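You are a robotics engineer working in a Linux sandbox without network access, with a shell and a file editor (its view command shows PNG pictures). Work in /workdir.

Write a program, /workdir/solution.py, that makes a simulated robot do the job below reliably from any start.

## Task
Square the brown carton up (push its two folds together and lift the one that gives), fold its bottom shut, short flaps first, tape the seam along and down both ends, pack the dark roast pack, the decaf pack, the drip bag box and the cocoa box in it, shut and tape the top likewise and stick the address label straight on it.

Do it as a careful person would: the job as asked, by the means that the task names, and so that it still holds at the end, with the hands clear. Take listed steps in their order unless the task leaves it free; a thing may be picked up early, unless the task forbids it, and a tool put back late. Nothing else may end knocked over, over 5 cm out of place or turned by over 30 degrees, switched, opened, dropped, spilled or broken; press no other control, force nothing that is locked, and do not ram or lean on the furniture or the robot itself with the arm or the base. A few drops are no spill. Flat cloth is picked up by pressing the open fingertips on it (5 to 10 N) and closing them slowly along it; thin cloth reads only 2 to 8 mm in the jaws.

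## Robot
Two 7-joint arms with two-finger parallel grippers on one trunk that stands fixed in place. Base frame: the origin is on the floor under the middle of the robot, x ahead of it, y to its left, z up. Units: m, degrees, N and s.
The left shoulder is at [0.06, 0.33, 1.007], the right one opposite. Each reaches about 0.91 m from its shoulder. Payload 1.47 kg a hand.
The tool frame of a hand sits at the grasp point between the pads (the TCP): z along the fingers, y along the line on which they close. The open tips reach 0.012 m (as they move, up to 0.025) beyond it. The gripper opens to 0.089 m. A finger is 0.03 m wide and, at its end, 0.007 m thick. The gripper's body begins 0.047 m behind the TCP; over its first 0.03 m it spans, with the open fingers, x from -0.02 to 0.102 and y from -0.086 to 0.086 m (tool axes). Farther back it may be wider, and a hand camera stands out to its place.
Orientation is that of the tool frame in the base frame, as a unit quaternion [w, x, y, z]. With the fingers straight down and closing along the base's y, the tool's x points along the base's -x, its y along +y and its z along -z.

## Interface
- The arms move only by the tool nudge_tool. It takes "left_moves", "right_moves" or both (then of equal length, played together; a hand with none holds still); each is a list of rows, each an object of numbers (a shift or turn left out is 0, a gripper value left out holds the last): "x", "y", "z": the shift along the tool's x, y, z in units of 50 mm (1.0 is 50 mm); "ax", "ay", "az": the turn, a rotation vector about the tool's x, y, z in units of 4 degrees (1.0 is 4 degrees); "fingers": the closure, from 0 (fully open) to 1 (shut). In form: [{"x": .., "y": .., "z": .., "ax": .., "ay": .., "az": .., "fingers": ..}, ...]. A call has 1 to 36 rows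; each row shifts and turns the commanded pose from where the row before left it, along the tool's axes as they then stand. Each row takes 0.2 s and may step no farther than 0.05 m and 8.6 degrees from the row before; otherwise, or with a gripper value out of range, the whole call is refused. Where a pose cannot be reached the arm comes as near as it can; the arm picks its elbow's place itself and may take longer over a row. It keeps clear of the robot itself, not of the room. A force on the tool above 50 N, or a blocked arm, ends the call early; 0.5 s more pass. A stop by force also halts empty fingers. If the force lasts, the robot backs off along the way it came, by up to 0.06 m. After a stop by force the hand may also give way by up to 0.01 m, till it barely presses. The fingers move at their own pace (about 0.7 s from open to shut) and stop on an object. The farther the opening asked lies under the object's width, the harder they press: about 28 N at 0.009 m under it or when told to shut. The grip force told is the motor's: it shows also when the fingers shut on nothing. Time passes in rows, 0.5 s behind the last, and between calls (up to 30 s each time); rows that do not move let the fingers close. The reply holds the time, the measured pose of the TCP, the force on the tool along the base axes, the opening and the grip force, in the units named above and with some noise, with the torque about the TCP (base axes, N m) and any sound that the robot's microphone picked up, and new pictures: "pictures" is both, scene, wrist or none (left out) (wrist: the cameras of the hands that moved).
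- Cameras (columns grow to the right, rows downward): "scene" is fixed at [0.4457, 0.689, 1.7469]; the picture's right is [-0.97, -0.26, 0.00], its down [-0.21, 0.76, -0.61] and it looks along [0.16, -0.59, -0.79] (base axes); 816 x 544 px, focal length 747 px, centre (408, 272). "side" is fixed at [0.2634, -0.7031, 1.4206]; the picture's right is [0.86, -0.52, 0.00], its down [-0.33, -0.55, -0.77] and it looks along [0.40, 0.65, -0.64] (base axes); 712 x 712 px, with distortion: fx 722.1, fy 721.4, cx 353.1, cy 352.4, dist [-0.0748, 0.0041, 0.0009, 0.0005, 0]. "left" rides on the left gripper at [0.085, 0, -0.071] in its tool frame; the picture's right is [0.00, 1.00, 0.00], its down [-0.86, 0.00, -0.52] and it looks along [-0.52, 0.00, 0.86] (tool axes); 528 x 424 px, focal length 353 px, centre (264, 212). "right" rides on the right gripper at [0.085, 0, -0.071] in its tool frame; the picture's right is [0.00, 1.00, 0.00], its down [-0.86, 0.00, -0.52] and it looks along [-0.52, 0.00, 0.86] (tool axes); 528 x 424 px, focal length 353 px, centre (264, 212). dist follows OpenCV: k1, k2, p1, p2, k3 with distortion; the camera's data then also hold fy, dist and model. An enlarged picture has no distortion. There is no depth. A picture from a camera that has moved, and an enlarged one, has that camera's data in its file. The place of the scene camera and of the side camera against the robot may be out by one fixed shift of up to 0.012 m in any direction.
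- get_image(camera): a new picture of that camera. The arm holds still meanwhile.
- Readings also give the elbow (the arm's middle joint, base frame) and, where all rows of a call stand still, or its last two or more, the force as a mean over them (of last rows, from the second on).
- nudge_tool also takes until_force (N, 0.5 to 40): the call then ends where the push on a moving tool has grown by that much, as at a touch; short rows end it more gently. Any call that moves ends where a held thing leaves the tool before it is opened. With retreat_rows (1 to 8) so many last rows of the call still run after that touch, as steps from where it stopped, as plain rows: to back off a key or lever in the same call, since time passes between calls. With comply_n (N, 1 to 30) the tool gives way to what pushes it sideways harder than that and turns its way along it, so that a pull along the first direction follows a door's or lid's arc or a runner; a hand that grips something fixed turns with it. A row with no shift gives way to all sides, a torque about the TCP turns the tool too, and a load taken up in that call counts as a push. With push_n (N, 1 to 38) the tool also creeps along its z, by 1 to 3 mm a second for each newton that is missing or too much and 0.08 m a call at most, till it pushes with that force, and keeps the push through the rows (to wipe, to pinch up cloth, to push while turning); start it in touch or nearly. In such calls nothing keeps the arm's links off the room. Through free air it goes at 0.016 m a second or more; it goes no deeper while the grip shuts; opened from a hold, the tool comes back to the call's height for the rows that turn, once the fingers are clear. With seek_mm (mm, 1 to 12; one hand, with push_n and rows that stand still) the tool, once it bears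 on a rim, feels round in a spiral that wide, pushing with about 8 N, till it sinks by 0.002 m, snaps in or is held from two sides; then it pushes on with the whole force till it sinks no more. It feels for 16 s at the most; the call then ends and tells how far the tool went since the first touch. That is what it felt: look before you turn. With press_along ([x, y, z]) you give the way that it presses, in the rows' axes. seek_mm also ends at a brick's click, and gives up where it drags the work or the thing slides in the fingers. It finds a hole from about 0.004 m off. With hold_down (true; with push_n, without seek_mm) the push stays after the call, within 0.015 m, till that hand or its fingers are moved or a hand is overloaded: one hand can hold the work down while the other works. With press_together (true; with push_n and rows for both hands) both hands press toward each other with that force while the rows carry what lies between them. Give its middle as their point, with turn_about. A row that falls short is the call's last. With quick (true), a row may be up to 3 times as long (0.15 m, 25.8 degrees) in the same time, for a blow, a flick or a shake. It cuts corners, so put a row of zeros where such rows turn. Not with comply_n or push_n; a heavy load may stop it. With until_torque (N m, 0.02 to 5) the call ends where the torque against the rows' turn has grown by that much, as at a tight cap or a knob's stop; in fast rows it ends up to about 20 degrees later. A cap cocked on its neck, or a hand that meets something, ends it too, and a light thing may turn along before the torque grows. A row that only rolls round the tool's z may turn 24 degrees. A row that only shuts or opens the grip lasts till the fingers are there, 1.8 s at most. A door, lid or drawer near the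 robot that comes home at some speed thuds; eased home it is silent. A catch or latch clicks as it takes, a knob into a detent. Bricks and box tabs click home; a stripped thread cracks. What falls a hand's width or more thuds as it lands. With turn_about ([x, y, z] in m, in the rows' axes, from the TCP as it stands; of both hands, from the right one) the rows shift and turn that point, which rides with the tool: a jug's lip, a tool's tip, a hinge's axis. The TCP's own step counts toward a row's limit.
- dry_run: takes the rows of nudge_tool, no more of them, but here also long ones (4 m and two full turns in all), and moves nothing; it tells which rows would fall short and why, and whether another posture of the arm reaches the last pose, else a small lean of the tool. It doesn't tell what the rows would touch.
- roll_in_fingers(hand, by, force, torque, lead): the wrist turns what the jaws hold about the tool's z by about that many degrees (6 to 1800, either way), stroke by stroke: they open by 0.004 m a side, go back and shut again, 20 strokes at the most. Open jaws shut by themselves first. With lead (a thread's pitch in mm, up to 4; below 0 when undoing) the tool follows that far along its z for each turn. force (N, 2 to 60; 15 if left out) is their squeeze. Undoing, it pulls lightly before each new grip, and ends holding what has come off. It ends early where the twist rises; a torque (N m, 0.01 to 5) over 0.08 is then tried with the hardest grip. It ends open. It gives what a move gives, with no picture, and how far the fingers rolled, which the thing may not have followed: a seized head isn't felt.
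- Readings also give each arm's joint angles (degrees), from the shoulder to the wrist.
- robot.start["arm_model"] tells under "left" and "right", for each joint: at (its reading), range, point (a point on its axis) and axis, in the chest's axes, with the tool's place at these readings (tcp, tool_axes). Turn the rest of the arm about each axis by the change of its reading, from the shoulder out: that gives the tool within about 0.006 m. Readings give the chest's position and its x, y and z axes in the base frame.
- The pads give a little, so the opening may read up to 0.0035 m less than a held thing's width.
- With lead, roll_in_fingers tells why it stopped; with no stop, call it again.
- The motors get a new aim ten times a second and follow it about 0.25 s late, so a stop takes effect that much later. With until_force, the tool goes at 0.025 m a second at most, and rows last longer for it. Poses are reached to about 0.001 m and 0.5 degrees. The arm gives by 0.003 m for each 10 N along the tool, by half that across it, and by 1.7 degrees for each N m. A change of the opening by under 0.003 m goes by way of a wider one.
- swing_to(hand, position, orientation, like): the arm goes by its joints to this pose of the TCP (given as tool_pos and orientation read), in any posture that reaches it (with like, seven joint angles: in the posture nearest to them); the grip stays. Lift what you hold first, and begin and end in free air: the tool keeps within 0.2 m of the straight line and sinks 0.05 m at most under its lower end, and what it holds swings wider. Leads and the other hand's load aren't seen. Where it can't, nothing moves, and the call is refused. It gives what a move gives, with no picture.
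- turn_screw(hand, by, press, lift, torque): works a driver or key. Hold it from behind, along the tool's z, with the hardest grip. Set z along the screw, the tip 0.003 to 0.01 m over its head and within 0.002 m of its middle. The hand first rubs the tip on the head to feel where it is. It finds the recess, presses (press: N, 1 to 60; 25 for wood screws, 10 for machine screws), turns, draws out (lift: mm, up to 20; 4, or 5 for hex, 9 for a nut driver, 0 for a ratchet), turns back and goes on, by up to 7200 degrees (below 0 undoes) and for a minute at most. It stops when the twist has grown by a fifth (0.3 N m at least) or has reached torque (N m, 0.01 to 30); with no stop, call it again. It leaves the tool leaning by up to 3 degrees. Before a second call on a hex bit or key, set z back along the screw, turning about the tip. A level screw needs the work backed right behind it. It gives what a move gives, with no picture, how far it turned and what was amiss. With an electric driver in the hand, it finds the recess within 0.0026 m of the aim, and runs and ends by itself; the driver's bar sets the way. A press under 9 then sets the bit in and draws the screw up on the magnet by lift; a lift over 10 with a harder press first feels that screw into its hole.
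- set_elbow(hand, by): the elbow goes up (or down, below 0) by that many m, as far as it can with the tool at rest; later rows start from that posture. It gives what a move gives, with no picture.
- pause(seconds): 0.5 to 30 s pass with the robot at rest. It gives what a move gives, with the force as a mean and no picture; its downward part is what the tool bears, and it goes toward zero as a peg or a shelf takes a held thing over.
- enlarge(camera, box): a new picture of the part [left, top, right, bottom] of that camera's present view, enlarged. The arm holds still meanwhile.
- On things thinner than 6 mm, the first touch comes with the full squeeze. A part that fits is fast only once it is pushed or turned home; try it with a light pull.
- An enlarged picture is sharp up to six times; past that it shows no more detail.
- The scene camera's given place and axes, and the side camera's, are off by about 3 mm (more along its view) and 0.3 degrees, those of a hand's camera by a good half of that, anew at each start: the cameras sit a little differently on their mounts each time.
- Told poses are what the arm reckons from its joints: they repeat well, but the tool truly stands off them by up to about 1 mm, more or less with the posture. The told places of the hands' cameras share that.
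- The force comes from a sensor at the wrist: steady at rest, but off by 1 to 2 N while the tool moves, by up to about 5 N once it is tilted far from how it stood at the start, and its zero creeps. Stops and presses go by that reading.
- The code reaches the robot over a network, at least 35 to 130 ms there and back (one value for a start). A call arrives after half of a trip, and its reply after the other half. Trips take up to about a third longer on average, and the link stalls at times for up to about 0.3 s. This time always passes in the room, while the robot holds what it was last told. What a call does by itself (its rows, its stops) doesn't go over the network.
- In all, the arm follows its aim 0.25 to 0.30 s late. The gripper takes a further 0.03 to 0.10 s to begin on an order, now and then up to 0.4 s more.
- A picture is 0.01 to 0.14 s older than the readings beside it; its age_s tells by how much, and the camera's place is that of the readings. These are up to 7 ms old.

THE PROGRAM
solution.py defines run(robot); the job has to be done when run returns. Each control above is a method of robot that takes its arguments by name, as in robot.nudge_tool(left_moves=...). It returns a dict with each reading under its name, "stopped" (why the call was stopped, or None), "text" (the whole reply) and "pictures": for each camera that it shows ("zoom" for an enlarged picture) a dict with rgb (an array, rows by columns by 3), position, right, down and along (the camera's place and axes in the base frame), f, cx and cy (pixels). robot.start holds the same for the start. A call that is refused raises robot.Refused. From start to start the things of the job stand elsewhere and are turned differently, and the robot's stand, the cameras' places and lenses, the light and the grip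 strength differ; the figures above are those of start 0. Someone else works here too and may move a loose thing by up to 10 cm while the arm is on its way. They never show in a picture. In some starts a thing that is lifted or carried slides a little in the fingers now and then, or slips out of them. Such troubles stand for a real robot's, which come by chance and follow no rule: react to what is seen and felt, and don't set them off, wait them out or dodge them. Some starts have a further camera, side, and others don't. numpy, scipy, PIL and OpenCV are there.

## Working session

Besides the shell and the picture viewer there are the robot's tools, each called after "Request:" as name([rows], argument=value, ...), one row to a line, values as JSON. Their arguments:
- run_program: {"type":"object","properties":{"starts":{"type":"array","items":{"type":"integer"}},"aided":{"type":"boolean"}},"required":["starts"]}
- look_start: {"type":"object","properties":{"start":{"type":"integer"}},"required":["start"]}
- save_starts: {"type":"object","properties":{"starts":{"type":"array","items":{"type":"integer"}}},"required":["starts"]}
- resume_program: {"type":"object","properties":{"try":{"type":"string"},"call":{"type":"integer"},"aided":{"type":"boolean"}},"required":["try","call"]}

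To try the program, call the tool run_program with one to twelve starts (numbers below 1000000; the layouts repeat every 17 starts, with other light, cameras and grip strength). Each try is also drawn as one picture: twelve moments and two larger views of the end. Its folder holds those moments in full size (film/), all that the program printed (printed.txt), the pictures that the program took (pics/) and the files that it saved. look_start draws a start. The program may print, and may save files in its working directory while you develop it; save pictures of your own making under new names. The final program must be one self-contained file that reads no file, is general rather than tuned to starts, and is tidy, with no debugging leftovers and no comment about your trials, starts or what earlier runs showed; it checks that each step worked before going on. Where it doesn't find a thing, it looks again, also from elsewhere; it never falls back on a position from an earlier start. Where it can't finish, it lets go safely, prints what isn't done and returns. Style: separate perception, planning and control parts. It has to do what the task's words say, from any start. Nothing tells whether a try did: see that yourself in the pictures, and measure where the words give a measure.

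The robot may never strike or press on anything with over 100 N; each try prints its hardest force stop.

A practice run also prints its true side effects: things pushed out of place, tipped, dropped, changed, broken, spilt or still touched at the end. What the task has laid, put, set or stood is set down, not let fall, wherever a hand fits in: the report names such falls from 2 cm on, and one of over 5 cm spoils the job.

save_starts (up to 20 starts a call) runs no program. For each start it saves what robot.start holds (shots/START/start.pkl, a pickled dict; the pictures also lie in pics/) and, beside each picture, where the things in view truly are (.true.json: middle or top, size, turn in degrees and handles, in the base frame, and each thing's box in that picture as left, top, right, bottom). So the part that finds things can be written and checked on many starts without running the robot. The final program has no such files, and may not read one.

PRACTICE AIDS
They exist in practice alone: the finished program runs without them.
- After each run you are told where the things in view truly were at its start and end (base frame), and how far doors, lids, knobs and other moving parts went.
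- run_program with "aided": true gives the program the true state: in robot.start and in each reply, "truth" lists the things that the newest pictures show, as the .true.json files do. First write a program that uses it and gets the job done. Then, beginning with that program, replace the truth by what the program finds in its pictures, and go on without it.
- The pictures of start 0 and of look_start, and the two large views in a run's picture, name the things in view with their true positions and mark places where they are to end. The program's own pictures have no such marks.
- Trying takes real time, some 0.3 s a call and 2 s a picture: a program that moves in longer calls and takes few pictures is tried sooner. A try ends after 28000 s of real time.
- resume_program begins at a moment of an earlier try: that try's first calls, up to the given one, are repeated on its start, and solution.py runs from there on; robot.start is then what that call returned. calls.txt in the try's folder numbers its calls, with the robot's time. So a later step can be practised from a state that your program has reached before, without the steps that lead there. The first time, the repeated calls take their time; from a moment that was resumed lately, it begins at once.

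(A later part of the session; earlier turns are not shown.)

```bash
cd /workdir; sed -n 560,1180p solution.py
```

```text
def leaning(toward=0.0, tilt=0.0, camera=0.0):
    """Fingers down with the camera toward one azimuth, then the wrist leant toward another."""
    return rot(heading(toward + 90), tilt) @ frame(-Z, heading(camera))


def shifted(pose, shift):
    return pose[0] + shift, pose[1]


def closure(width):
    return float(np.clip(1 - width / FULL_WIDTH, 0, 1))


def stretch(hand, pose):
    """The share of the arm's reach that a pose takes."""
    x, y, z = (pose[0] - SHOULDERS[hand]) @ pose[1]
    return math.hypot(math.hypot(x, y) - 0.076, z - 0.247) / 0.648


def raised(hand, pose, height, reach=0.975):
    """The pose moved up to a height, and leant toward the shoulder as far as the reach needs."""
    point = pose[0] * (1, 1, 0) + height * Z
    axis = heading(azimuth_of(SHOULDERS[hand] - point) + 90)
    poses = [(point, rot(axis, tilt) @ pose[1]) for tilt in range(0, 45, 3)]
    return next((pose for pose in poses if stretch(hand, pose) < reach), poses[-1])


def lifting_clear(hand, pose, top=1.10):
    """A path straight up from among the things."""
    heights = sweep(pose[0][2], max(pose[0][2] + 0.01, top), 0.04)
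    return [raised(hand, pose, height, 0.995) for height in heights]


def turning(hand, start, end):
    """A path between poses with the fingers down that does not wind the wrist up."""
    point = (start[0] + end[0]) / 2
    outward = azimuth_of(point - SHOULDERS[hand])
    camera = outward + sum(wrap(azimuth_of(pose[1][:, 0]) - outward) for pose in (start, end)) / 2
    return [raised(hand, (point, leaning(camera=camera)), point[2]), end]


def ready_pose(hand):
    return np.array([0.45, 0.30 * SIDE[hand], 1.08]), leaning(180, 20)


def viewing(eye, target, up=Z):
    """The pose that puts a hand's camera at eye, looking at target."""
    along, down = frame(np.subtract(target, eye), -up).T[[2, 0]]
    axes = Rotation.from_matrix(np.column_stack([np.cross(down, along), down, along]) @ CAMERA_AXES.T).as_matrix()
    return eye - axes @ CAMERA_POINT, axes


def table_view(hand, aside=0.25):
    """A hand's camera high over its half of the table; the fingers hide only the table's edge."""
    return viewing(np.array([0.44, aside * SIDE[hand], 1.29]), (0.60, aside * SIDE[hand], TABLE), X)


def table_views(*hands, asides=(0.25, 0.45, 0.12)):
    return [{hand: table_view(hand, aside) for hand in hands} for aside in asides]


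def close_view(hand, point):
    """A hand's camera nearly over a point, higher than the carton."""
    outward = unit((point - SHOULDERS[hand]) * (1, 1, 0))
    back = max(0.03, np.linalg.norm((point - SHOULDERS[hand])[:2]) - 0.62)
    eye = (point - back * outward) * (1, 1, 0) + 1.15 * Z
    return viewing(eye, point - 0.02 * outward, outward)


def tape_views(box):
    """Each hand's camera looks at one end wall."""
    return {'left': viewing(box.at(-0.30, 0.06, 0.30), box.at(-0.13, 0, 0)),
            'right': viewing(box.at(0.22, -0.22, 0.30), box.at(0.11, 0, 0))}


def carton_view(hand, point):
    """A hand's camera looks down at the carton from its own side, over the fingers."""
    eye = np.array([0.41, point[1] + 0.24 * SIDE[hand], point[2] + 0.41])
    return viewing(eye, point + (eye - point) * (0.3, 0.3, 0) - 0.04 * Z, point - eye + Z)


def touching(point, normal, axes):
    """Shut fingertips, centred over point, just touch the face that has this outward normal."""
    middle = axes[:, 2] * TIP
    return point - middle + normal * ((middle - TIP_CORNERS @ axes.T) @ normal).max(), axes


def pivoting(point, normal, axes):
    """The foremost corner of the shut fingertips is at point."""
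    corners = TIP_CORNERS[:4] @ axes.T
    return point - corners[np.argmin(corners @ normal)], axes


# Squaring up. The hinge is the crease on the table between the flat carton's two lower walls.

FOLD_HEIGHT = {'left': 0.0032, 'right': 0.010}       # where a fingertip bites into its fold
SQUEEZE, OVERBEND = 0.022, 134


def hinge_of_flat(flat):
    return Place(flat.at(0, (SHORT - LONG) / 2) * (1, 1, 0) + TABLE * Z, flat.yaw)


def hinge_of_tube(tube, angle):
    return Place(tube.at(0, (SHORT - LONG * cos(angle)) / 2) * (1, 1, 0) + TABLE * Z, tube.yaw)


def tube_on(hinge):
    return Place(hinge.at(0, -SHORT / 2, END), hinge.yaw)


def squaring_slide(hinge):
    """How far the carton is drawn to the left while it opens, to end before the robot."""
    return float(np.clip(0.065 - hinge.point[1], 0.07, 0.17))


def fold_pose(hinge, hand, aside, height, tilt):
    axes = leaning(hinge.yaw + 90 * SIDE[hand], tilt, hinge.yaw)
    return hinge.at(0, aside, height + FOLD_HEIGHT[hand]) - axes @ (0, 0.006 * SIDE[hand], TIP), axes


def squeezing(hinge, gap, height=0.0):
    """The shut fingertips outside the two folds."""
    return {'left': fold_pose(hinge, 'left', LONG + gap, height, 12),
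            'right': fold_pose(hinge, 'right', -SHORT - gap, height, 12)}


def unfolding(hinge, angle, slide):
    """The left fold is lifted by angle while it stays pushed toward the right one."""
    along, across = ramp(angle, (6, 0.022), (20, 0.0073), (80, 0.0073), (95, 0.0036)), ramp(angle, (0, 0), (20, 0.0014))
    inward = along * cos(angle) + across * sin(angle)
    down = max(0, along * sin(angle) - across * cos(angle)) * min(1, angle / 20) / 3
    aside = ramp(angle, (30, 0), (90, slide))
    return {'left': fold_pose(hinge, 'left', aside + LONG * cos(angle) - inward, LONG * sin(angle) - down,
                              ramp(angle, (20, 12), (90, 45))),
            'right': fold_pose(hinge, 'right', aside - SHORT + max(0, inward), ramp(angle, (20, 0), (80, 0.002)),
                               ramp(angle, (20, 12), (80, 42)))}


def bending(hinge, angle, radius=0.2, gap=0.004):
    """The left fingertips on the left wall, which stands at this angle."""
    return fold_pose(hinge, 'left', radius * cos(angle) + gap * sin(angle), radius * sin(angle) - gap * cos(angle), 45)


def letting_up(hinge):
    """The fingertips follow the wall as it springs back, and leave it over its upper fold."""
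    return [bending(hinge, angle, ramp(angle, (82, 0.27), (106, 0.222), (122, 0.2))) for angle in sweep(OVERBEND, 82, 4)]


def beside_wall(hinge, angle):
    point, axes = bending(hinge, angle)
    return raised('left', (point + 0.07 * Y - 0.02 * X, axes), point[2] + 0.08)


# Carrying the carton between both hands

CLAMP_ROLL = 15     # of the right hand, so that its wrist can turn the carton right over


def clamp_poses(box, gap, grip):
    """The open right hand square on one long wall and the left fingertip as a pivot opposite it."""
    axes = box.axes @ rot(Y, CLAMP_ROLL) @ frame(Y, -Z)
    right = box.at(grip[0], -FLANK - gap - tip_length(FULL_WIDTH), grip[1]), axes
    toward = 90 + ramp(box.yaw, (-47, -8), (-15, 0))
    left = pivoting(box.at(grip[0], FLANK + gap, grip[1]), box.y, leaning(toward, 57, toward - 90))
    return {'left': left, 'right': right}


def clamp_approach(box, grip):
    """Where the hands come from, and go to, over the things on the table."""
    poses = clamp_poses(box, 0.02, grip)
    return {'left': shifted(poses['left'], 0.08 * (Y + Z) - 0.03 * X),
            'right': shifted(poses['right'], 0.10 * Z - 0.02 * box.y)}


def resting_height(pitch, bottom):
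    """How high the middle of a carton on the table is; bottom is how far that end stands out."""
    upright = cos(pitch)
    return TABLE + END * abs(sin(pitch)) + (RIM * upright if upright > 0 else -bottom * upright)


def set_down(place):
    return place.lifted(resting_height(place.pitch, LID) - 0.001 - place.point[2])


def stand_up_path(tube, work):
    """From lying on a short wall to standing bottom-up at the work place, just off the table."""
    path = []
    for t in sweep(0, 1, 1 / 18):
        point = tube.point + t * (work.point - tube.point) * X
        point[2] = resting_height(90 * t - 90, RIM) + ramp(t, (0, 0.015), (0.3, 0.03), (1, 0.055))
        path.append(Place(point, tube.yaw, 90 * t - 90))
    start, end = path[-1].point, work.point + (RIM + 0.055) * Z
    return path + [Place(start + min(1, 1.6 * t) * (end - start), tube.yaw + t * (work.yaw - tube.yaw))
                   for t in sweep(0, 1, 1 / 12)]


def turn_over_path(box, work):
    """From bottom-up to upright at the work place, just off the table."""
    path = []
    for t in sweep(0, 1, 1 / 36):
        point = box.point + min(1, 3 * t) * (work.point - box.point) - 0.04 * sin(180 * t) * box.x
        point[2] = resting_height(-180 * t, LID) + ramp(t, (0, 0.02), (0.1, 0.05))
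        path.append(Place(point, box.yaw + min(1, 3 * t) * (work.yaw - box.yaw), -180 * t))
    return path


# Folding and holding the flaps

CREASE, SEAM_HOLD_WIDTH = 97, 0.066     # how far a short flap is bent; the jaws astride the seam


def short_flap_pose(box, end, angle, lift=0.0):
    """The right fingertips bear down on the edge of a short flap that is folded by angle."""
    inward = -end * box.x
    along, outer = Z * cos(angle) + inward * sin(angle), Z * sin(angle) - inward * cos(angle)
    axes = leaning(box.yaw - 90, ramp(angle, (25, 20), (80, 5)), box.yaw)
    edge = (box.at(end * LONG / 2, 0, SHORT_HINGE) + along * (FLAP - ramp(angle, (50, 0), (95, 0.006)))
            + outer * CARD * min(1, 0.5 + angle / 10) + inward * ramp(angle, (0, 0), (5, 0.0015), (25, 0)))
    press = ramp(angle, (20, 0.007), (45, 0.0035), (90, 0.0023))
    return edge + (lift - press) * Z - axes @ (0, -0.006 * np.sign(axes[2, 1]), TIP), axes


def short_flaps_hold(box, height):
    """The open left hand bridges both short flaps, beside the right long flap's sweep."""
    axes = leaning(box.yaw + 180, ramp(height, (0.0, 0), (0.04, 4), (0.07, 10), (0.12, 16)), box.yaw + 90)
    along = ramp(height, (0.02, -0.015), (0.06, -0.002))
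    return box.at(along, 0.03, SHORT_HINGE + CARD + height) - axes[:, 2] * tip_length(FULL_WIDTH), axes


def flap_hand(box, hand):
    return leaning(90, 45, 0) if hand == 'left' else leaning(box.yaw - 90, 45, box.yaw)


def long_flap_pose(box, hand, angle, gap):
    """A hand's fingertips over the outer face of its long flap, which is folded by angle."""
    inward, along = -SIDE[hand] * box.y, -0.03 if hand == 'left' else 0.0
    up, outer = Z * cos(angle) + inward * sin(angle), Z * sin(angle) - inward * cos(angle)
    point = box.at(along, SIDE[hand] * SHORT / 2, LONG_HINGE) + up * ramp(angle, (40, 0.073), (90, 0.055))
    return touching(point + outer * (CARD + gap), outer, flap_hand(box, hand))


def beside_long_flap(box, hand):
    return shifted(long_flap_pose(box, hand, 0, 0.05 if hand == 'left' else 0.09), 0.06 * Z)


def seam_hold(box, height):
    """The half-open left hand astride the seam, on the half that the gun comes to last."""
    axes = leaning(box.yaw + 180, 25, box.yaw)
    return box.at(-0.05, 0, LID + height + 0.016 * sin(25)) - axes[:, 2] * tip_length(SEAM_HOLD_WIDTH), axes


def flank_hold(box, height):
    """The shut left hand on the left long flap, clear of the gun's track."""
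    return touching(box.at(-0.03, 0.072, LID + height), Z, flap_hand(box, 'left'))


# The tape gun

GUN_OPENING = 0.055
GUN_WAYPOINT = np.array([0.65, -0.40, 1.09]), leaning(-115, 40, -10)
GUN_RETURN = np.array([0.66, -0.38, 1.12]), leaning(-125, 48, -10)

# The gun is straightened where the right TCP gets to this place, with its side plate on the left fingertips.
STRAIGHT = Place((0.635, -0.19, 1.22), 70)
GUN_HANGING = STRAIGHT.at(-0.15), frame(STRAIGHT.x, -Z)
GUN_STOP = touching(STRAIGHT.at(GUN_MIDDLE + GUN_GRIP[2] - TABLE, 0.012, -0.10), STRAIGHT.x, frame(heading(-85), X))


def gun_grasp(gun, height=0.0):
    """The hand round the gun's handle, leant toward its tail as far as the reach needs."""
    poses = [(gun.at(*GUN_GRIP) + TIP * (cos(tilt) - 1) * Z / 2, leaning(gun.yaw + 180, tilt, gun.yaw))
             for tilt in range(0, 36, 3)]
    grasp = next((pose for pose in poses if stretch('right', shifted(pose, 0.02 * Z)) < 0.987), poses[-1])
    poses = [shifted(grasp, height * Z - back * gun.x) for back in np.linspace(0, height, 11)]
    return next((pose for pose in poses if stretch('right', pose) < 0.987), poses[-1])


def gun_lifted(gun):
    return shifted(gun_grasp(gun, 0.2), -0.05 * gun.x)


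class Track:
    """The right hand's poses that lead the gun's roller up one end wall, along the seam and down
    the other. Depth is how far the roller is aimed into the card; swing leans the gun toward the
    start wall."""

    START_SWING, END_SWING = 62, -72

    def __init__(self, box):
        self.box, self.roller = box, (GUN_ROLLER - GUN_GRIP) * (1, -1, -1)

    def lengthen(self, early):
        """Allow for a roller that has met the start wall sooner than planned."""
        self.roller[0] += early / sin(self.START_SWING)

    def pose(self, x, z, swing):
        axes = self.box.axes @ rot(Y, swing) @ frame(Y, -Z)
        return self.box.at(x, 0, z) - axes @ self.roller, axes

    def above(self):
        return self.pose(0.05, LID + 0.12, 0)

    def before(self):
        return self.pose(END + 0.045, LID + 0.08, 35)

    def after(self):
        return self.pose(-END - 0.06, LID + 0.05, -10)

    def start_wall(self, down, depth):
        return self.pose(END + ROLLER_RADIUS - depth, LID - down, self.START_SWING)

    def top(self, x, depth):
        return self.pose(x, LID + ROLLER_RADIUS - depth, 0)

    def end_wall(self, down, depth, swing=None):
        swing = ramp(down, (0.006, -56), (0.016, self.END_SWING)) if swing is None else swing
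        return self.pose(-END - ROLLER_RADIUS + depth, LID - down, swing)

    def corner(self, side, rise, depth, swing):
        radius = ROLLER_RADIUS + 0.003 - depth
        return self.pose(side * (END - 0.003 + radius * cos(rise)), LID - 0.003 + radius * sin(rise), swing)

    def first_corner(self, wall_depth, top_depth):
        return [self.corner(1, rise, ramp(rise, (0, wall_depth), (30, top_depth)),
                            ramp(rise, (15, self.START_SWING), (90, 10))) for rise in sweep(0, 90, 10)]

    def second_corner(self, top_depth, wall_depth):
        return [self.corner(-1, rise, ramp(rise, (45, wall_depth), (90, top_depth)),
                            ramp(rise, (0, -50), (45, -20), (90, 0))) for rise in sweep(90, 0, 10)]


# The goods: where they may lie, how they are slid aside and how they are picked up

BACK_OF_TABLE = Block.standing((1.08, 0.0), 0, (0.4, 2.0, 0.4))      # where the leaflet stands


def hand_points(pose, width):
    """Points all over a hand."""
    half = width / 2
    parts = [((-0.037, -0.052, -0.19), (0.037, 0.052, -0.047)), ((-0.058, -0.03, -0.12), (0.108, 0.03, -0.066)),
             ((-0.018, -0.055 - 0.36 * width, -0.09), (0.018, 0.055 + 0.36 * width, -0.05))]
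    for side in (-1, 1):
        parts += [((-0.016, side * half, -0.012), (0.016, side * (half + 0.013), tip_length(width))),
                  ((-0.018, side * half, -0.05), (0.018, side * (half + 0.024), -0.012))]
    points = np.concatenate([np.stack(np.meshgrid(*np.linspace(low, high, 5).T), -1).reshape(-1, 3) for low, high in parts])
    return pose[0] + points @ pose[1].T


def fits(hand, pose, width, obstacles, margin=0.005):
    """The arm reaches the pose, its wrist is not wound up, and the hand touches nothing."""
    outward = azimuth_of(pose[0] - SHOULDERS[hand])
    if stretch(hand, pose) > 0.994 or abs(wrap(azimuth_of(pose[1][:, 0]) - outward)) > 135:
        return False
    points = hand_points(pose, width)
    return all(block.distance(points) > margin for block in obstacles)


def share_out(goods):
    """The hand for each good: the left one takes the two that lie on the left."""
    names = sorted(goods, key=lambda name: -goods[name].point[1])
    return dict(zip(names, ('left', 'left', 'right', 'right')))


def carton_block(box, top=RIM):
    return Block.standing(box.point, box.yaw, (2 * END, 2 * FLANK, box.point[2] + top - TABLE))


def feeder_block(label):
    return Block.standing(label.at(0.028), label.yaw, (0.12, 0.12, FEEDER_TOP - TABLE))


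def label_block(label):
    return Block.standing(label.point, label.yaw, (LABEL_LENGTH, LABEL_WIDTH, FEEDER_TOP + 0.003 - TABLE))


def gun_blocks(gun):
    return [Block.standing(gun.at(-0.12, -0.026), gun.yaw, (0.14, 0.025, 0.045)),
            Block.standing(gun.at(0.032, -0.008), gun.yaw, (0.175, 0.126, 0.058))]


def work_room(flat, work, gun):
    """The parts of the table that must be free to square up and turn the carton and to take the gun."""
    return [Block.standing(flat.point, flat.yaw, (0.06, LONG + SHORT + 0.10, 0.1)),
            Block.standing(gun.at(*GUN_GRIP), gun.yaw, (0.05, 0.10, 0.1)),
            Block.standing(work.point, work.yaw, (2 * END + 0.08, 2 * FLANK + 0.08, 0.1)),
            Block.standing(work.at(0, -0.2), work.yaw, (0.21, 0.3, 0.1))]


STACK_GRIP, STACK_GAP = 0.041, 0.007      # from the carton's middle: a packing hand, a good's inner end
GOOD_GRIP_DEPTH, GOOD_GRIP_PLAY = 0.008, 0.016


def good_grasp(good, camera):
    """The hand over the good, with its camera toward one end: the hand's back then clears the carton."""
    offset = max(0, good.size[0] / 2 + STACK_GAP - STACK_GRIP)
    point = good.point + offset * heading(camera) + (good.size[2] / 2 - GOOD_GRIP_DEPTH) * Z
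    return point, leaning(camera=camera)


def find_grasp(hand, good, obstacles):
    """A free grasp from which the good can be lifted straight up, or None."""
    if any(good.clearance(block) < 0.002 for block in obstacles if block.top > good.top + 0.02):
        return None
    outward = azimuth_of(good.point - SHOULDERS[hand])
    for camera in sorted((good.yaw, good.yaw + 180), key=lambda azimuth: abs(wrap(azimuth - outward))):
        if fits(hand, good_grasp(good, camera), good.size[1] + GOOD_GRIP_PLAY, obstacles + [BACK_OF_TABLE]):
            return good_grasp(good, camera)
    return None


def find_slide(hand, good, in_the_way, obstacles, acceptable):
    """The shortest slide over the table to an acceptable place: the pose of shut fingertips on
    the good's top and their shift, or None."""
    inward = azimuth_of(SHOULDERS[hand] - good.point)
    presses = [touching(good.at(z=good.size[2] / 2), Z, leaning(toward, tilt, inward + 180))
               for toward, tilt in ((inward, 0), (inward, 20), (inward, 38), (90 * SIDE[hand], 25))]
    presses = [pose for pose in presses if fits(hand, pose, 0, obstacles)]
    near = [(block, min(0.008, good.clearance(block) - 0.001)) for block in in_the_way]
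    directions = list(range(0, 360, 15))
    for length in sweep(0.01, 0.3, 0.01):
        found = []
        for direction in directions[:]:
            shift = length * heading(direction)
            there = good.moved(shift)
            if any(there.clearance(block) < least for block, least in near):
                directions.remove(direction)
            elif (there.outline()[:, 0].min() > TABLE_EDGE + 0.002 and abs(there.point[1]) < 0.5
                  and acceptable(there) and acceptable(good.moved(shift * (1 + 0.012 / length)))):
                found += [(min(there.clearance(block) for block in obstacles), pose, shift * (1 + 0.008 / length))
                          for pose in presses if fits(hand, shifted(pose, shift), 0, obstacles)][:1]
        if found:
            return max(found, key=lambda option: option[0])[1:]
    return None


def find_clearing(hand, good, solid, label, flat, work, room):
    """A slide that takes a good out of the work room, if possible to where it can be picked up."""
    obstacles = solid + [label_block(label)]
    later = obstacles + [carton_block(Place(work.point + LID * Z, work.yaw))]

    def outside(there):
        return all(there.clearance(block) > 0 for block in room)

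    def handy(there):
        return outside(there) and find_grasp(hand, there, later) is not None

    in_the_way = solid + [flat, BACK_OF_TABLE]
    return (find_slide(hand, good, in_the_way, obstacles, handy)
            or find_slide(hand, good, in_the_way, obstacles, outside))


def on_end(good):
    return good.size[2] > good.size[0]


def find_lay_down(hand, good, obstacles):
    """For a good that is held on end: the nearest free pose in which it is tipped nearly flat, or None."""
    thickness, width, length = good.size
    spots = [np.array([x, y * SIDE[hand], TABLE]) for x in sweep(0.52, 0.82, 0.02) for y in sweep(0.12, 0.54, 0.02)]
    for spot, turn in product(sorted(spots, key=lambda spot: np.linalg.norm(spot - good.point)), (0, -35, 35, -70, 70)):
        lying = Block.standing(spot, azimuth_of(spot - SHOULDERS[hand]) + turn, (length, width, thickness))
        tipped = Place(spot + length / 2 * lying.x, lying.yaw, -65)
        pose = tipped.at(thickness / 2, 0, length - GOOD_GRIP_DEPTH), tipped.axes @ frame(-Z, X)
        if (lying.outline()[:, 0].min() > TABLE_EDGE + 0.01 and min(map(lying.clearance, obstacles)) > 0.015
                and fits(hand, pose, width + GOOD_GRIP_PLAY, obstacles, 0.015) and find_grasp(hand, lying, obstacles)):
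            return pose
    return None


def carton_floor(box):
    return box.point[2] - SHORT_HINGE + CARD / 2


def good_in_stack(box, hand, good, packed):
    """Where a hand sets a good down: each hand has one end of the carton, and the good's x, like
    the hand's camera, points to the other end."""
    good = Block.standing(box.at(-SIDE[hand] * (good.size[0] / 2 + STACK_GAP)), box.yaw + 90 - 90 * SIDE[hand], good.size)
    below = [other.top for other in packed
             if good.clearance(Block.standing(other.point, other.yaw, other.size - (0.024, 0.01, 0))) < 0]
    return good.moved((max(below + [carton_floor(box)]) - TABLE) * Z)


def stack_entry(box, hand, good):
    """The hand comes down clear of the end wall, and then moves toward it."""
    return shifted(good_grasp(good, good.yaw), SIDE[hand] * 0.018 * box.x)


# A fallen gun is taken by its handle and laid out anew in its own lane

GUN_NOSE, FETCH_OPENING = 0.118, 0.066
HIDING_PLACES = np.array([(0.82, -0.1, TABLE), (0.68, -0.65, TABLE)])      # behind the carton, and far right


def in_lane(gun, place):
    return abs((gun.point - place.point) @ place.y) < 0.06 and abs(wrap(gun.yaw - place.yaw)) < 30


def on_plate(gun):
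    return gun.z[2] > 0.7


def on_edge(gun):
    return abs(gun.z[2]) < 0.7


def handle_spot(gun):
    """A gun that has to be turned over is held by its tail, so that it hangs nose down."""
    return np.array([-0.095 if on_plate(gun) else -0.148, GUN_GRIP[1], 0.0])


def roll_block(gun):
    return Block(gun.point, gun.yaw, (0.09, 0.09, 0.108 if on_edge(gun) else 0.058))


def find_handle_grasp(gun, obstacles):
    """The squarest and most upright free grasp across the handle, or None."""
    spot, along = gun.at(*handle_spot(gun)), azimuth_of(gun.z if on_edge(gun) else gun.y) + 90
    turns = product(range(-30, 31, 15), range(-45, 46, 9), (0, 180))
    for twist, tilt, about in sorted(turns, key=lambda turn: 2 * abs(turn[0]) + abs(turn[1])):
        axes = leaning(along + twist, tilt, along + twist + about)
        back = max(0, TABLE + 0.003 - hand_points((spot, axes), 0.03)[:, 2].min()) / cos(tilt)
        grasp = spot - back * axes[:, 2], axes
        if back < 0.021 and fits('right', grasp, FETCH_OPENING, obstacles + [roll_block(gun)]):
            return grasp
    return None


def find_gun_slide(gun, obstacles):
    """A good long slide by its roll that frees the gun's handle and keeps its nose on the table, or None."""
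    def free(roll):
        there = Place(roll.point, gun.yaw, gun.pitch, gun.roll)
        return (there.gap_to(gun) > 0.055 and there.at(GUN_NOSE)[0] > TABLE_EDGE
                and find_handle_grasp(there, obstacles) is not None)

    return find_slide('right', roll_block(gun), obstacles, obstacles, free)


def gun_lane(place):
    """Where a fetched gun is laid: in line with its place, near the robot, and a little aslant so
    that the wrist can take it either way round."""
    point = place.at((0.69 - place.point[0]) / place.x[0])
    return Place(point, max(place.yaw, azimuth_of(point - 0.16 * X - SHOULDERS['right']) + 22, 4))


class Laying:
    """The right hand's poses that lay a fetched gun in its lane: the nose is set on the table, and
    the handle comes down round it. The hand is turned so that the side plate ends underneath; a gun
    that is held by its flanks is tipped toward the plate at the end."""

    def __init__(self, gun, grasp, lane):
        outward = grasp[1][:, 1] @ (gun.z if on_edge(gun) else -gun.y) > 0
        self.lane, self.camera = lane, lane.yaw + (0 if outward else 180)
        self.length = GUN_NOSE - handle_spot(gun)[0]
        self.steepest, self.lean = (45, 14) if on_plate(gun) else (90, 62)
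        self.rest, self.tip, aside = (0.075, -40, -0.04) if on_edge(gun) else (0.038, 0, 0)
        self.nose = lane.at(GUN_NOSE, GUN_GRIP[1] + aside, TABLE - GUN_MIDDLE)

    def pose(self, slope, radius):
        axes = leaning(self.lane.yaw + 180, ramp(slope, (0, 0), (60, self.lean)), self.camera)
        point = Place(self.nose, self.lane.yaw, slope).at(-radius, 0, self.rest * cos(slope))
        return point, rot(self.lane.x, ramp(slope, (0, self.tip), (25, 0))) @ axes

    def hanging(self, gap):
        return self.pose(self.steepest, self.length + gap)

    def above(self):
        return raised('right', (self.lane.at(-0.08), leaning(camera=self.camera)), self.hanging(0.08)[0][2], 0.93)

    def arc(self, start):
        radius = np.linalg.norm(start[0] - self.nose)
        return [self.pose(slope, radius) for slope in sweep(self.steepest, 0, 6)]


# The label is pinched by the end that overhangs the feeder, and goes on the left flap

LABEL_PINCH, LABEL_ASIDE = 0.017, 0.045
LABEL_WAYPOINT = np.array([0.60, 0.34, 1.02]), leaning(180, 70)


def label_hold(label, tilt, ahead=0.0, height=0.0):
    """The left fingertips round the near end of a label that lies at this place."""
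    axes = frame(label.x * cos(tilt) - Z * sin(tilt), -label.y)
    return label.at(LABEL_PINCH - LABEL_LENGTH / 2 + ahead, 0, height) - TIP * axes[:, 2], axes


def label_spot(box):
    return Place(box.at(0, LABEL_ASIDE, LID), box.yaw)


def label_laying(spot, height):
    """The label's far end rests where it belongs while its near end is held at this height."""
    free = LABEL_LENGTH - LABEL_PINCH
    ahead = free - math.sqrt(free ** 2 - min(height, 0.05) ** 2)
    return label_hold(spot, ramp(height, (0.012, 27), (0.05, 20)), ahead, height)


def label_dab(spot, x, y, height):
    return touching(spot.at(x, y, height), Z, leaning(spot.yaw - 90, 15, spot.yaw + 90))


# ----------------------------------------------------------------------------------------------
# Control
# ----------------------------------------------------------------------------------------------
STIFFNESS = 1150.0      # N/m, of a hand that is aimed into something firm


class Arms:
    """Moves the hands along paths given in the base frame and keeps the newest readings."""

    def __init__(self, robot):
        self.robot, self.readings, self.sounds = robot, robot.start, ''
        self.aim = {hand: self.pose(hand) for hand in HANDS}
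        self.carrying = dict.fromkeys(HANDS, False)

    def pose(self, hand):
        w, x, y, z = self.readings[hand + '_orientation']
        return np.array(self.readings[hand + '_tool_pos']), Rotation.from_quat([x, y, z, w]).as_matrix()
```

```bash
cd /workdir; sed -n 1180,1700p solution.py
```

```text
    def force(self, hand):
        return np.array(self.readings[hand + '_wrist_force'])

    def squeeze(self, along):
        """The mean push on the two hands from something between them, with the sensors' offsets."""
        return (self.force('left') - self.force('right')) @ along / 2

    def width(self, hand):
        return self.readings[hand + '_width']

    def rebase(self, *hands):
        """Count further moves from the measured pose."""
        for hand in hands or HANDS:
            self.aim[hand] = self.pose(hand)

    def settle(self, *hands):
        """Come to rest in free air and take out the arm's sag and drift."""
        self.wait(0.5)
        self.rebase(*hands)

    def _call(self, control, **arguments):
        try:
            self.readings = getattr(self.robot, control)(**arguments)
        except self.robot.Refused as refusal:
            raise Trouble('the robot refused a move: %s' % refusal) from refusal
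        self.sounds += ' %s' % self.readings.get('heard', '')
        return self.readings

    def _cut_up(self, paths, step, turn):
        """The paths in equal numbers of poses that are each one row apart."""
        poses = {hand: [self.aim[hand]] for hand in paths}
        for goals in zip(*paths.values()):
            legs = {hand: (*poses[hand][-1], goal[0] - poses[hand][-1][0],
                           Rotation.from_matrix(poses[hand][-1][1].T @ goal[1]).as_rotvec())
                    for hand, goal in zip(paths, goals)}
            count = max(max(np.linalg.norm(shift) / step, math.degrees(np.linalg.norm(spin)) / turn)
                        for _, _, shift, spin in legs.values())
            for hand, (point, axes, shift, spin) in legs.items():
                poses[hand] += [(point + t * shift, axes @ Rotation.from_rotvec(t * spin).as_matrix())
                                for t in sweep(0, 1, 1 / max(count - 1e-3, 1))]
        return {hand: poses[hand][1:] for hand in paths}

    @staticmethod
    def _row(before, after):
        shift = before[1].T @ (after[0] - before[0]) / 0.05
        spin = np.degrees(Rotation.from_matrix(before[1].T @ after[1]).as_rotvec()) / 4
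        return dict(zip(('x', 'y', 'z', 'ax', 'ay', 'az'), map(float, (*shift, *spin))))

    def move(self, paths, step=0.04, turn=8.0, widths=None, guard=None):
        """Play paths ({hand: [pose, ...]}) together. With guard, stop and return False where the
        push grows by that force."""
        poses = self._cut_up(paths, step, turn)
        widths = widths or {}
        while any(poses.values()):
            call = {} if guard is None else {'until_force': guard}
            for hand, path in poses.items():
                rows = [self._row(*pair) for pair in zip([self.aim[hand]] + path, path[:36])]
                if hand in widths:
                    rows[0]['fingers'] = closure(widths[hand])
                call[hand + '_moves'] = rows
            stopped = self._call('nudge_tool', **call)['stopped'] or ''
            if any('out of reach' in key for key in self.readings):
                self.rebase(*poses)
                raise OutOfReach('a pose is out of reach')
            if not stopped:
                self.aim.update({hand: path[:36][-1] for hand, path in poses.items()})
                poses = {hand: path[36:] for hand, path in poses.items()}
                continue
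            aims = dict(self.aim)
            self.rebase()
            if 'left the tool' in stopped:
                poses = self._cut_up(self._rest(stopped, poses, aims), step, turn)
            elif guard is not None and 'limit' not in stopped and 'blocked' not in stopped:
                return False
            else:
                raise Trouble('the arm was ' + stopped.split(';')[0])
        return True

    def _rest(self, stopped, poses, aims):
        """A call has stopped because something has left a hand. Where the hand only pressed on it,
        gives the paths to go on with; a stop also slackens the other hand, which is aimed anew."""
        row, hand = re.search(r'row (\d+) \((\w+) hand', stopped).groups()
        if self.carrying[hand]:
            self.carrying[hand] = False
            raise Trouble('it has slipped out of the fingers')
        count = max(map(len, poses.values()))
        return {hand: poses.get(hand, [aims[hand]] * count)[min(int(row), count - 1):] for hand in HANDS}

    def go(self, hand, *path, width=None, **options):
        return self.move({hand: path}, widths=None if width is None else {hand: width}, **options)

    def go_both(self, *path, **options):
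        """Like go, for a path of {hand: pose}."""
        return self.move({hand: [poses[hand] for poses in path] for hand in path[0]}, **options)

    def shift(self, hand, shift, **options):
        return self.go(hand, shifted(self.aim[hand], shift), **options)

    def feel(self, hand, pose_at, normal, depth, deepest, force):
        """Go to ever deeper poses until a face pushes back; gives that depth and the push."""
        free = self.force(hand)
        while depth <= deepest:
            self.go(hand, pose_at(depth), step=0.005)
            push = (self.force(hand) - free) @ normal
            if push > force:
                return depth, push
            depth += 0.003
        raise Trouble('the %s hand has met nothing' % hand)

    def slide(self, hand, press, shift):
        """Draw a thing over the table with the shut fingertips, which touch its top at press."""
        self.go(hand, raised(hand, press, 1.02), shifted(press, 0.03 * Z), width=0)
        self.settle(hand)
        depth, push = self.feel(hand, lambda depth: shifted(press, -depth * Z), Z, -0.002, 0.02, 2.0)
        bearing = shifted(press, -(depth + (6.5 - push) / STIFFNESS) * Z)
        self.go(hand, bearing, bearing, shifted(bearing, shift), step=0.008)
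        self.go(hand, shifted(press, shift + 0.012 * Z), step=0.008)
        self.go(hand, raised(hand, shifted(press, shift), 1.02))

    def set_elbow(self, hand, height):
        self._call('set_elbow', hand=hand, by=float(height - self.readings[hand + '_elbow'][2]))
        self.rebase(hand)

    def grip(self, hand, width):
        self._call('nudge_tool', **{hand + '_moves': [{'fingers': closure(width)}]})
        return self.width(hand)

    def release(self, hand, width):
        self.carrying[hand] = False
        self.grip(hand, width)

    def wait(self, seconds):
        self._call('pause', seconds=seconds)

    def swing(self, hand, pose, angles):
        """Go through free air to a pose, in the posture nearest to these joint angles."""
        x, y, z, w = map(float, Rotation.from_matrix(pose[1]).as_quat())
        self._call('swing_to', hand=hand, position=pose[0].tolist(), orientation=[w, x, y, z], like=angles)
        self.rebase(hand)

    def home(self, *hands):
        """Bring the hands from free air to their ready poses, and unwind the arms there."""
        with suppress(OutOfReach):
            self.go_both({hand: ready_pose(hand) for hand in hands or HANDS})
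        for hand in hands or HANDS:
            self.rebase(hand)
            if np.abs(np.subtract(self.readings[hand + '_joint angles'], READY_POSTURE)).max() > 25:
                self.swing(hand, ready_pose(hand), READY_POSTURE)

    def picture(self, camera):
        try:
            return self.robot.get_image(camera=camera)['pictures'][camera]
        except self.robot.Refused as refusal:
            raise Trouble('there is no picture: %s' % refusal) from refusal


# ----------------------------------------------------------------------------------------------
# Looking: takes the cameras to their viewpoints and keeps what is known of the table
# ----------------------------------------------------------------------------------------------
class Scene:
    def __init__(self, arms):
        self.arms, self.greys = arms, {}
        self.flat = self.box = self.gun = self.label = None
        self.work = self.gun_place = None       # where the carton is worked on, and where the gun belongs
        self.goods, self.hand_for, self.packed = {}, {}, []
        self.views = []

    def view(self, hand):
        view = View(self.arms.picture(hand), self.arms.width(hand), self.greys.get(hand))
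        self.greys[hand] = view.grey
        return view

    def views_from(self, poses):
        self.arms.go_both(poses, widths=dict.fromkeys(poses, FULL_WIDTH))
        self.views = [self.view(hand) for hand in poses]
        return self.views

    def look(self, what, find, *viewpoints):
        """Go to one viewpoint ({hand: pose}) after the other until find sees the thing."""
        for poses in viewpoints:
            found = find(self.views_from(poses))
            if found is not None:
                return found
        raise Trouble('%s cannot be found' % what)

    def see_all(self):
        views = []

        def find(new_views):
            views.extend(new_views)
            found = [find_flat(views), find_gun(views), find_label(views)] + [find_good(views, name) for name in GOODS]
            return None if None in found else found

        self.flat, self.gun, self.label, *goods = self.look('a thing of the job', find, *table_views(*HANDS))
        self.goods = dict(zip(GOODS, goods))
        self.hand_for, self.work = share_out(self.goods), work_place(self.label)

    def see_flat(self):
        self.flat = self.look('the flat carton', find_flat, *table_views(*HANDS, asides=(0.2, 0.3)))
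        return self.flat

    def lies_flat(self, near):
        return find_flat(self.views_from({hand: carton_view(hand, near.point) for hand in HANDS})) is not None

    def see_good(self, name):
        hand = self.hand_for[name]
        self.goods[name] = self.look('the ' + name, lambda views: find_good(views, name),
                                     {hand: close_view(hand, self.goods[name].point)}, *table_views(*HANDS))
        return self.goods[name]

    def gun_is_handy(self):
        """Whether the gun lies on its side plate, in line with where it belongs."""
        with suppress(Trouble):
            self.gun = self.look('the tape gun', find_gun, {'right': close_view('right', self.gun.at(-0.03))},
                                 *table_views('right'))
            return in_lane(self.gun, self.gun_place or self.gun)
        self.gun_place = self.gun_place or self.gun
        return False

    def see_fallen_gun(self):
        """Search the table for the gun, then look closely at it and at the goods that it may have moved."""
        def past_carton(views):
            return [view.without(carton_block(self.box, LID + 0.01).corners()) for view in views]

        def find(new_views):
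            views.extend(new_views)
            return find_fallen_gun(past_carton(views)) or find_fallen_gun(past_carton(new_views))

        self.arms.home()
        views = self.views_from({'right': table_view('right', 0.35)})[:]
        rough = self.look('the tape gun', find, *table_views('right', asides=(0.15, 0.5)),
                          *[{'right': close_view('right', point)} for point in HIDING_PLACES], *table_views(*HANDS))
        close = [self.views_from({'right': close_view('right', rough.at(-0.06) + aside * Y)})[0] for aside in (0.05, -0.05)]
        self.arms.home()
        for name, good in self.goods.items():
            if self.hand_for[name] == 'right':
                self.goods[name] = find_good(close, name, good) or find_good(views, name, good) or good
        return find_fallen_gun(past_carton(close), rough) or rough

    def see_label(self):
        self.label = self.look('the label', find_label, {'left': close_view('left', self.label.point)},
                               *table_views('left'))
        return self.label

    def see_carton(self, *guesses, hands=HANDS):
        """Guesses are (shape, place), the likeliest first."""
        shape, near = guesses[0]
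        middle = near.point * (1, 1, 0) + shape.middle * Z
        self.box = self.look('the carton', lambda views: find_carton(views, guesses),
                             {hand: carton_view(hand, middle) for hand in hands}, *table_views(*hands))
        self.arms.home(*hands)
        return self.box

    def solids(self, but):
        """What stands on the table, but for one good and the carton."""
        return ([good for name, good in self.goods.items() if name != but]
                + gun_blocks(self.gun) + [feeder_block(self.label)])


# ----------------------------------------------------------------------------------------------
# The job
# ----------------------------------------------------------------------------------------------
class Step:
    """A step of the job: act makes one try at it, and done looks whether it has worked."""

    TRIES = 3
    NEEDED = True       # the later steps depend on it
    LOOK_FIRST = False  # most often there is nothing to do

    def __init__(self, scene, text):
        self.scene, self.arms, self.text = scene, scene.arms, text

    def act(self):
        raise NotImplementedError

    def done(self):
        raise NotImplementedError

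    def put_back(self):
        """Set down what a hand still carries."""

    def clear_hands(self):
        """Lift both hands clear, empty them and bring them home."""
        arms = self.arms
        arms.rebase()
        for hand in sorted(HANDS, key=lambda hand: -arms.aim[hand][0][2]):
            with suppress(OutOfReach):
                arms.go(hand, *lifting_clear(hand, arms.aim[hand]), step=0.02)
        if any(arms.carrying.values()):
            self.put_back()
        arms.home()

    def let_go(self):
        """Tells whether the hands have come clear."""
        for _ in range(3):
            try:
                self.clear_hands()
                return True
            except Trouble as trouble:
                print('While letting go: %s.' % trouble)
        return False

    def attempt(self, action):
        """Gives what the action gives; where it runs into trouble, lets go and gives None."""
        try:
            return action()
        except Trouble as trouble:
            print('While %s: %s.' % (self.text, trouble))
            if not self.let_go():
                raise GivenUp('the hands do not come clear') from trouble
            return None

    def check(self):
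        for _ in range(2):
            verdict = self.attempt(self.done)
            if verdict is not None:
                return verdict
        raise GivenUp('the check on %s cannot be made' % self.text)

    def carry_out(self):
        if self.LOOK_FIRST and self.check():
            return
        for _ in range(self.TRIES):
            self.attempt(self.act)
            if self.check():
                return
        raise GivenUp('%s has not worked in %d tries' % (self.text, self.TRIES))


class Survey(Step):
    def act(self):
        for hand in sorted(HANDS, key=lambda hand: SIDE[hand] * self.arms.aim[hand][0][1]):
            self.arms.swing(hand, table_view(hand), READY_POSTURE)
        self.scene.see_all()

    def done(self):
        return self.scene.work is not None


class Squaring(Step):
    TRIES = 4

    def __init__(self, scene):
        super().__init__(scene, 'squaring the carton up')
        self.hinge = None       # of the opened carton

    def act(self):
        if self.hinge is None:
            self.make_room()
            self.open_up(hinge_of_flat(self.scene.see_flat()))
        else:
            self.bend_again(self.scene.box)

    def done(self):
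        if self.hinge is not None and self.scene.lies_flat(tube_on(self.hinge)):
            self.hinge = None
        return self.hinge is not None and -5 < self.scene.see_carton((TUBE, tube_on(self.hinge))).skew < 16

    def make_room(self):
        """Slide the goods away from where the hands and the carton have to go."""
        def in_the_way():
            return [name for name, good in scene.goods.items() if min(good.clearance(block) for block in room) < -0.002]

        scene = self.scene
        room = work_room(scene.flat, scene.work, scene.gun)
        for _ in range(3):
            for name in in_the_way():
                good, hand = scene.see_good(name), scene.hand_for[name]
                slide = find_clearing(hand, good, scene.solids(name), scene.label, scene.flat, scene.work, room)
                if slide is not None and name in in_the_way():
                    self.arms.slide(hand, *slide)
                    scene.see_good(name)
        if in_the_way():
            raise Trouble('the %s is in the way' % in_the_way()[0])

    def lift_fold(self, hinge):
        """Push the folds together and lift the left one; the hands feel whether it comes along."""
        arms = self.arms
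        arms.go_both({hand: raised(hand, pose, 1.02) for hand, pose in squeezing(hinge, 0.02).items()},
                     squeezing(hinge, 0.012, 0.06), widths=dict.fromkeys(HANDS, 0))
        arms.settle()
        if not arms.go_both(squeezing(hinge, 0.01), guard=10):
            raise Trouble('there is no room beside the folds')
        free = arms.squeeze(hinge.y)
        arms.go_both(squeezing(hinge, -SQUEEZE), step=0.002)
        arms.go_both(*[unfolding(hinge, angle, 0) for angle in sweep(0, 10, 1)])
        if arms.squeeze(hinge.y) - free < 8:
            raise Trouble('the fold does not give')
        arms.go_both(*[unfolding(hinge, angle, 0) for angle in sweep(10, 30, 2.5)])
        if arms.squeeze(hinge.y) - free < 2:
            raise Trouble('the fold has slipped off the fingertips')

    def open_up(self, hinge):
        arms, slide = self.arms, squaring_slide(hinge)
        self.lift_fold(hinge)
        arms.go_both(*[unfolding(hinge, angle, slide) for angle in sweep(30, 96, 2.5)])
        arms.go('right', *[shifted(arms.aim['right'], up * Z - aside * hinge.y)
                           for aside, up in ((0.03, 0.01), (0.06, 0.08), (0.14, 0.22))], step=0.025)
        self.hinge = Place(hinge.at(0, slide), hinge.yaw)
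        self.overbend([bending(self.hinge, angle, ramp(angle, (113, 0.222), (124, 0.2)),
                               ramp(angle, (110, 0), (115, 0.004))) for angle in sweep(96, OVERBEND, 2.5)], 15)

    def bend_again(self, tube):
        if tube.skew > 0:
            raise Trouble('the walls lean too far past square')
        self.hinge = hinge_of_tube(tube, 90 + tube.skew)
        self.arms.go('left', beside_wall(self.hinge, 75 + tube.skew), width=0)
        self.overbend([bending(self.hinge, angle) for angle in sweep(72 + tube.skew, OVERBEND, 3)], 12)

    def overbend(self, path, seconds):
        """Hold the walls well past square, so that they spring back to square."""
        arms = self.arms
        arms.go('left', *path)
        arms.wait(seconds)
        arms.go('left', *letting_up(self.hinge))
        arms.home()


class Carrying(Step):
    """A step in which the carton is turned between both hands."""

    def clamp(self, box, grip):
        """Close in on the long walls; gives the gap that squeezes them firmly enough."""
        arms = self.arms
        arms.go_both(clamp_approach(box, grip), clamp_poses(box, 0.02, grip), widths={'left': 0, 'right': FULL_WIDTH})
        arms.settle()
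        free, gap = arms.squeeze(box.y), 0.002
        while gap > -0.03:
            arms.go_both(clamp_poses(box, gap, grip), step=0.006)
            squeeze = arms.squeeze(box.y) - free
            if squeeze > 9:
                return gap
            gap -= max(0.001, (10.5 - max(squeeze, 4)) / 1300)
        raise Trouble('the hands have not met the carton')

    def carry(self, box, path, grip):
        def follow(places, gap, **options):
            self.arms.go_both(*[clamp_poses(place, gap, grip) for place in places], **options)

        gap, down = self.clamp(box, grip), set_down(path[-1])
        follow([box.lifted(0.012)] + path, gap, step=0.015, turn=6)
        follow([down.lifted(0.014)], gap, step=0.015)
        follow([down], gap, step=0.004)
        follow([down], gap + 0.014, step=0.004)
        self.arms.go_both(clamp_poses(down, 0.02, grip), clamp_approach(down, grip))
        self.arms.home()


class StandingUp(Carrying):
    def act(self):
        self.carry(self.scene.box, stand_up_path(self.scene.box, self.scene.work), (0.025, -0.01))

    def done(self):
        scene = self.scene
        return scene.see_carton((BOTTOM.open, scene.work), (TUBE, scene.box), (TUBE, scene.work)).shape is BOTTOM.open


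class TurningOver(Carrying):
    def act(self):
        self.carry(self.scene.box, turn_over_path(self.scene.box, self.scene.work), (0, -0.02))

    def done(self):
        """The bottom's tape now shows at the foot of the near end wall."""
        scene = self.scene
        if tape_on_leg(scene.see_carton((TOP.open, scene.work)), scene.views[0], -1, -1) > CLEAR_TAPE:
            return True
        if tape_on_seam(scene.see_carton((BOTTOM.shut, scene.box)), scene.views[0]) < CLEAR_TAPE:
            raise Trouble('the carton lies on its side')
        return False


class Placing(Carrying):
    """Brings a carton that has been pushed aside back to the work place."""

    def act(self):
        box, work = self.scene.box, self.scene.work
        pitch = -180 if box.shape.lower else 0
        there = Place(work.point * (1, 1, 0) + (box.point[2] + 0.012) * Z, work.yaw, pitch)
        self.carry(Place(box.point, box.yaw, pitch), [there], (0, -0.02))

    def done(self):
        scene = self.scene
        return is_near(scene.see_carton((scene.box.shape, scene.work), (scene.box.shape, scene.box)), scene.work, *WORK_PLAY)


class Folding(Step):
    def __init__(self, scene, opening):
        super().__init__(scene, 'folding its %s shut' % opening.name)
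        self.opening = opening

    def act(self):
        arms, box = self.arms, self.scene.box
        if box.shape is self.opening.open:
            self.fold_short_flaps()
        else:
            arms.go('right', beside_long_flap(box, 'right'), width=0)
            self.fold_long_flap('right')
        arms.go('left', beside_long_flap(box, 'left'), width=0)
        self.fold_long_flap('left')
        arms.wait(2)
        arms.go_both(*[{hand: long_flap_pose(box, hand, angle, gap) for hand in HANDS}
                       for angle, gap in [(angle, 0) for angle in sweep(96, 36, 12)] + [(25, 0.07)]])
        arms.home()

    def done(self):
        shapes = self.opening.folded, self.opening.half_folded, self.opening.open
        box = self.scene.see_carton(*[(shape, self.scene.box) for shape in shapes])
        return box.shape is self.opening.folded and min(box.flaps.values()) > 35

    def fold_short_flaps(self):
        """Crease both, then hold them down until the right long flap lies over them."""
        arms, box = self.arms, self.scene.box
        arms.go('right', (box.at(-0.05, -0.16, RIM + 0.06), short_flap_pose(box, -1, 0)[1]), width=0)
        for end in (-1, 1):
            self.crease_short_flap(end)
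        arms.go('right', beside_long_flap(box, 'right'))
        arms.go('left', shifted(short_flaps_hold(box, 0.12), 0.12 * Y), short_flaps_hold(box, 0.12), width=FULL_WIDTH)
        arms.go('left', *[short_flaps_hold(box, height) for height in sweep(0.12, -0.008, 0.013)])
        self.fold_long_flap('right')
        arms.go('left', short_flaps_hold(box, 0.03), short_flaps_hold(box, 0.07), short_flaps_hold(box, 0.125))
```

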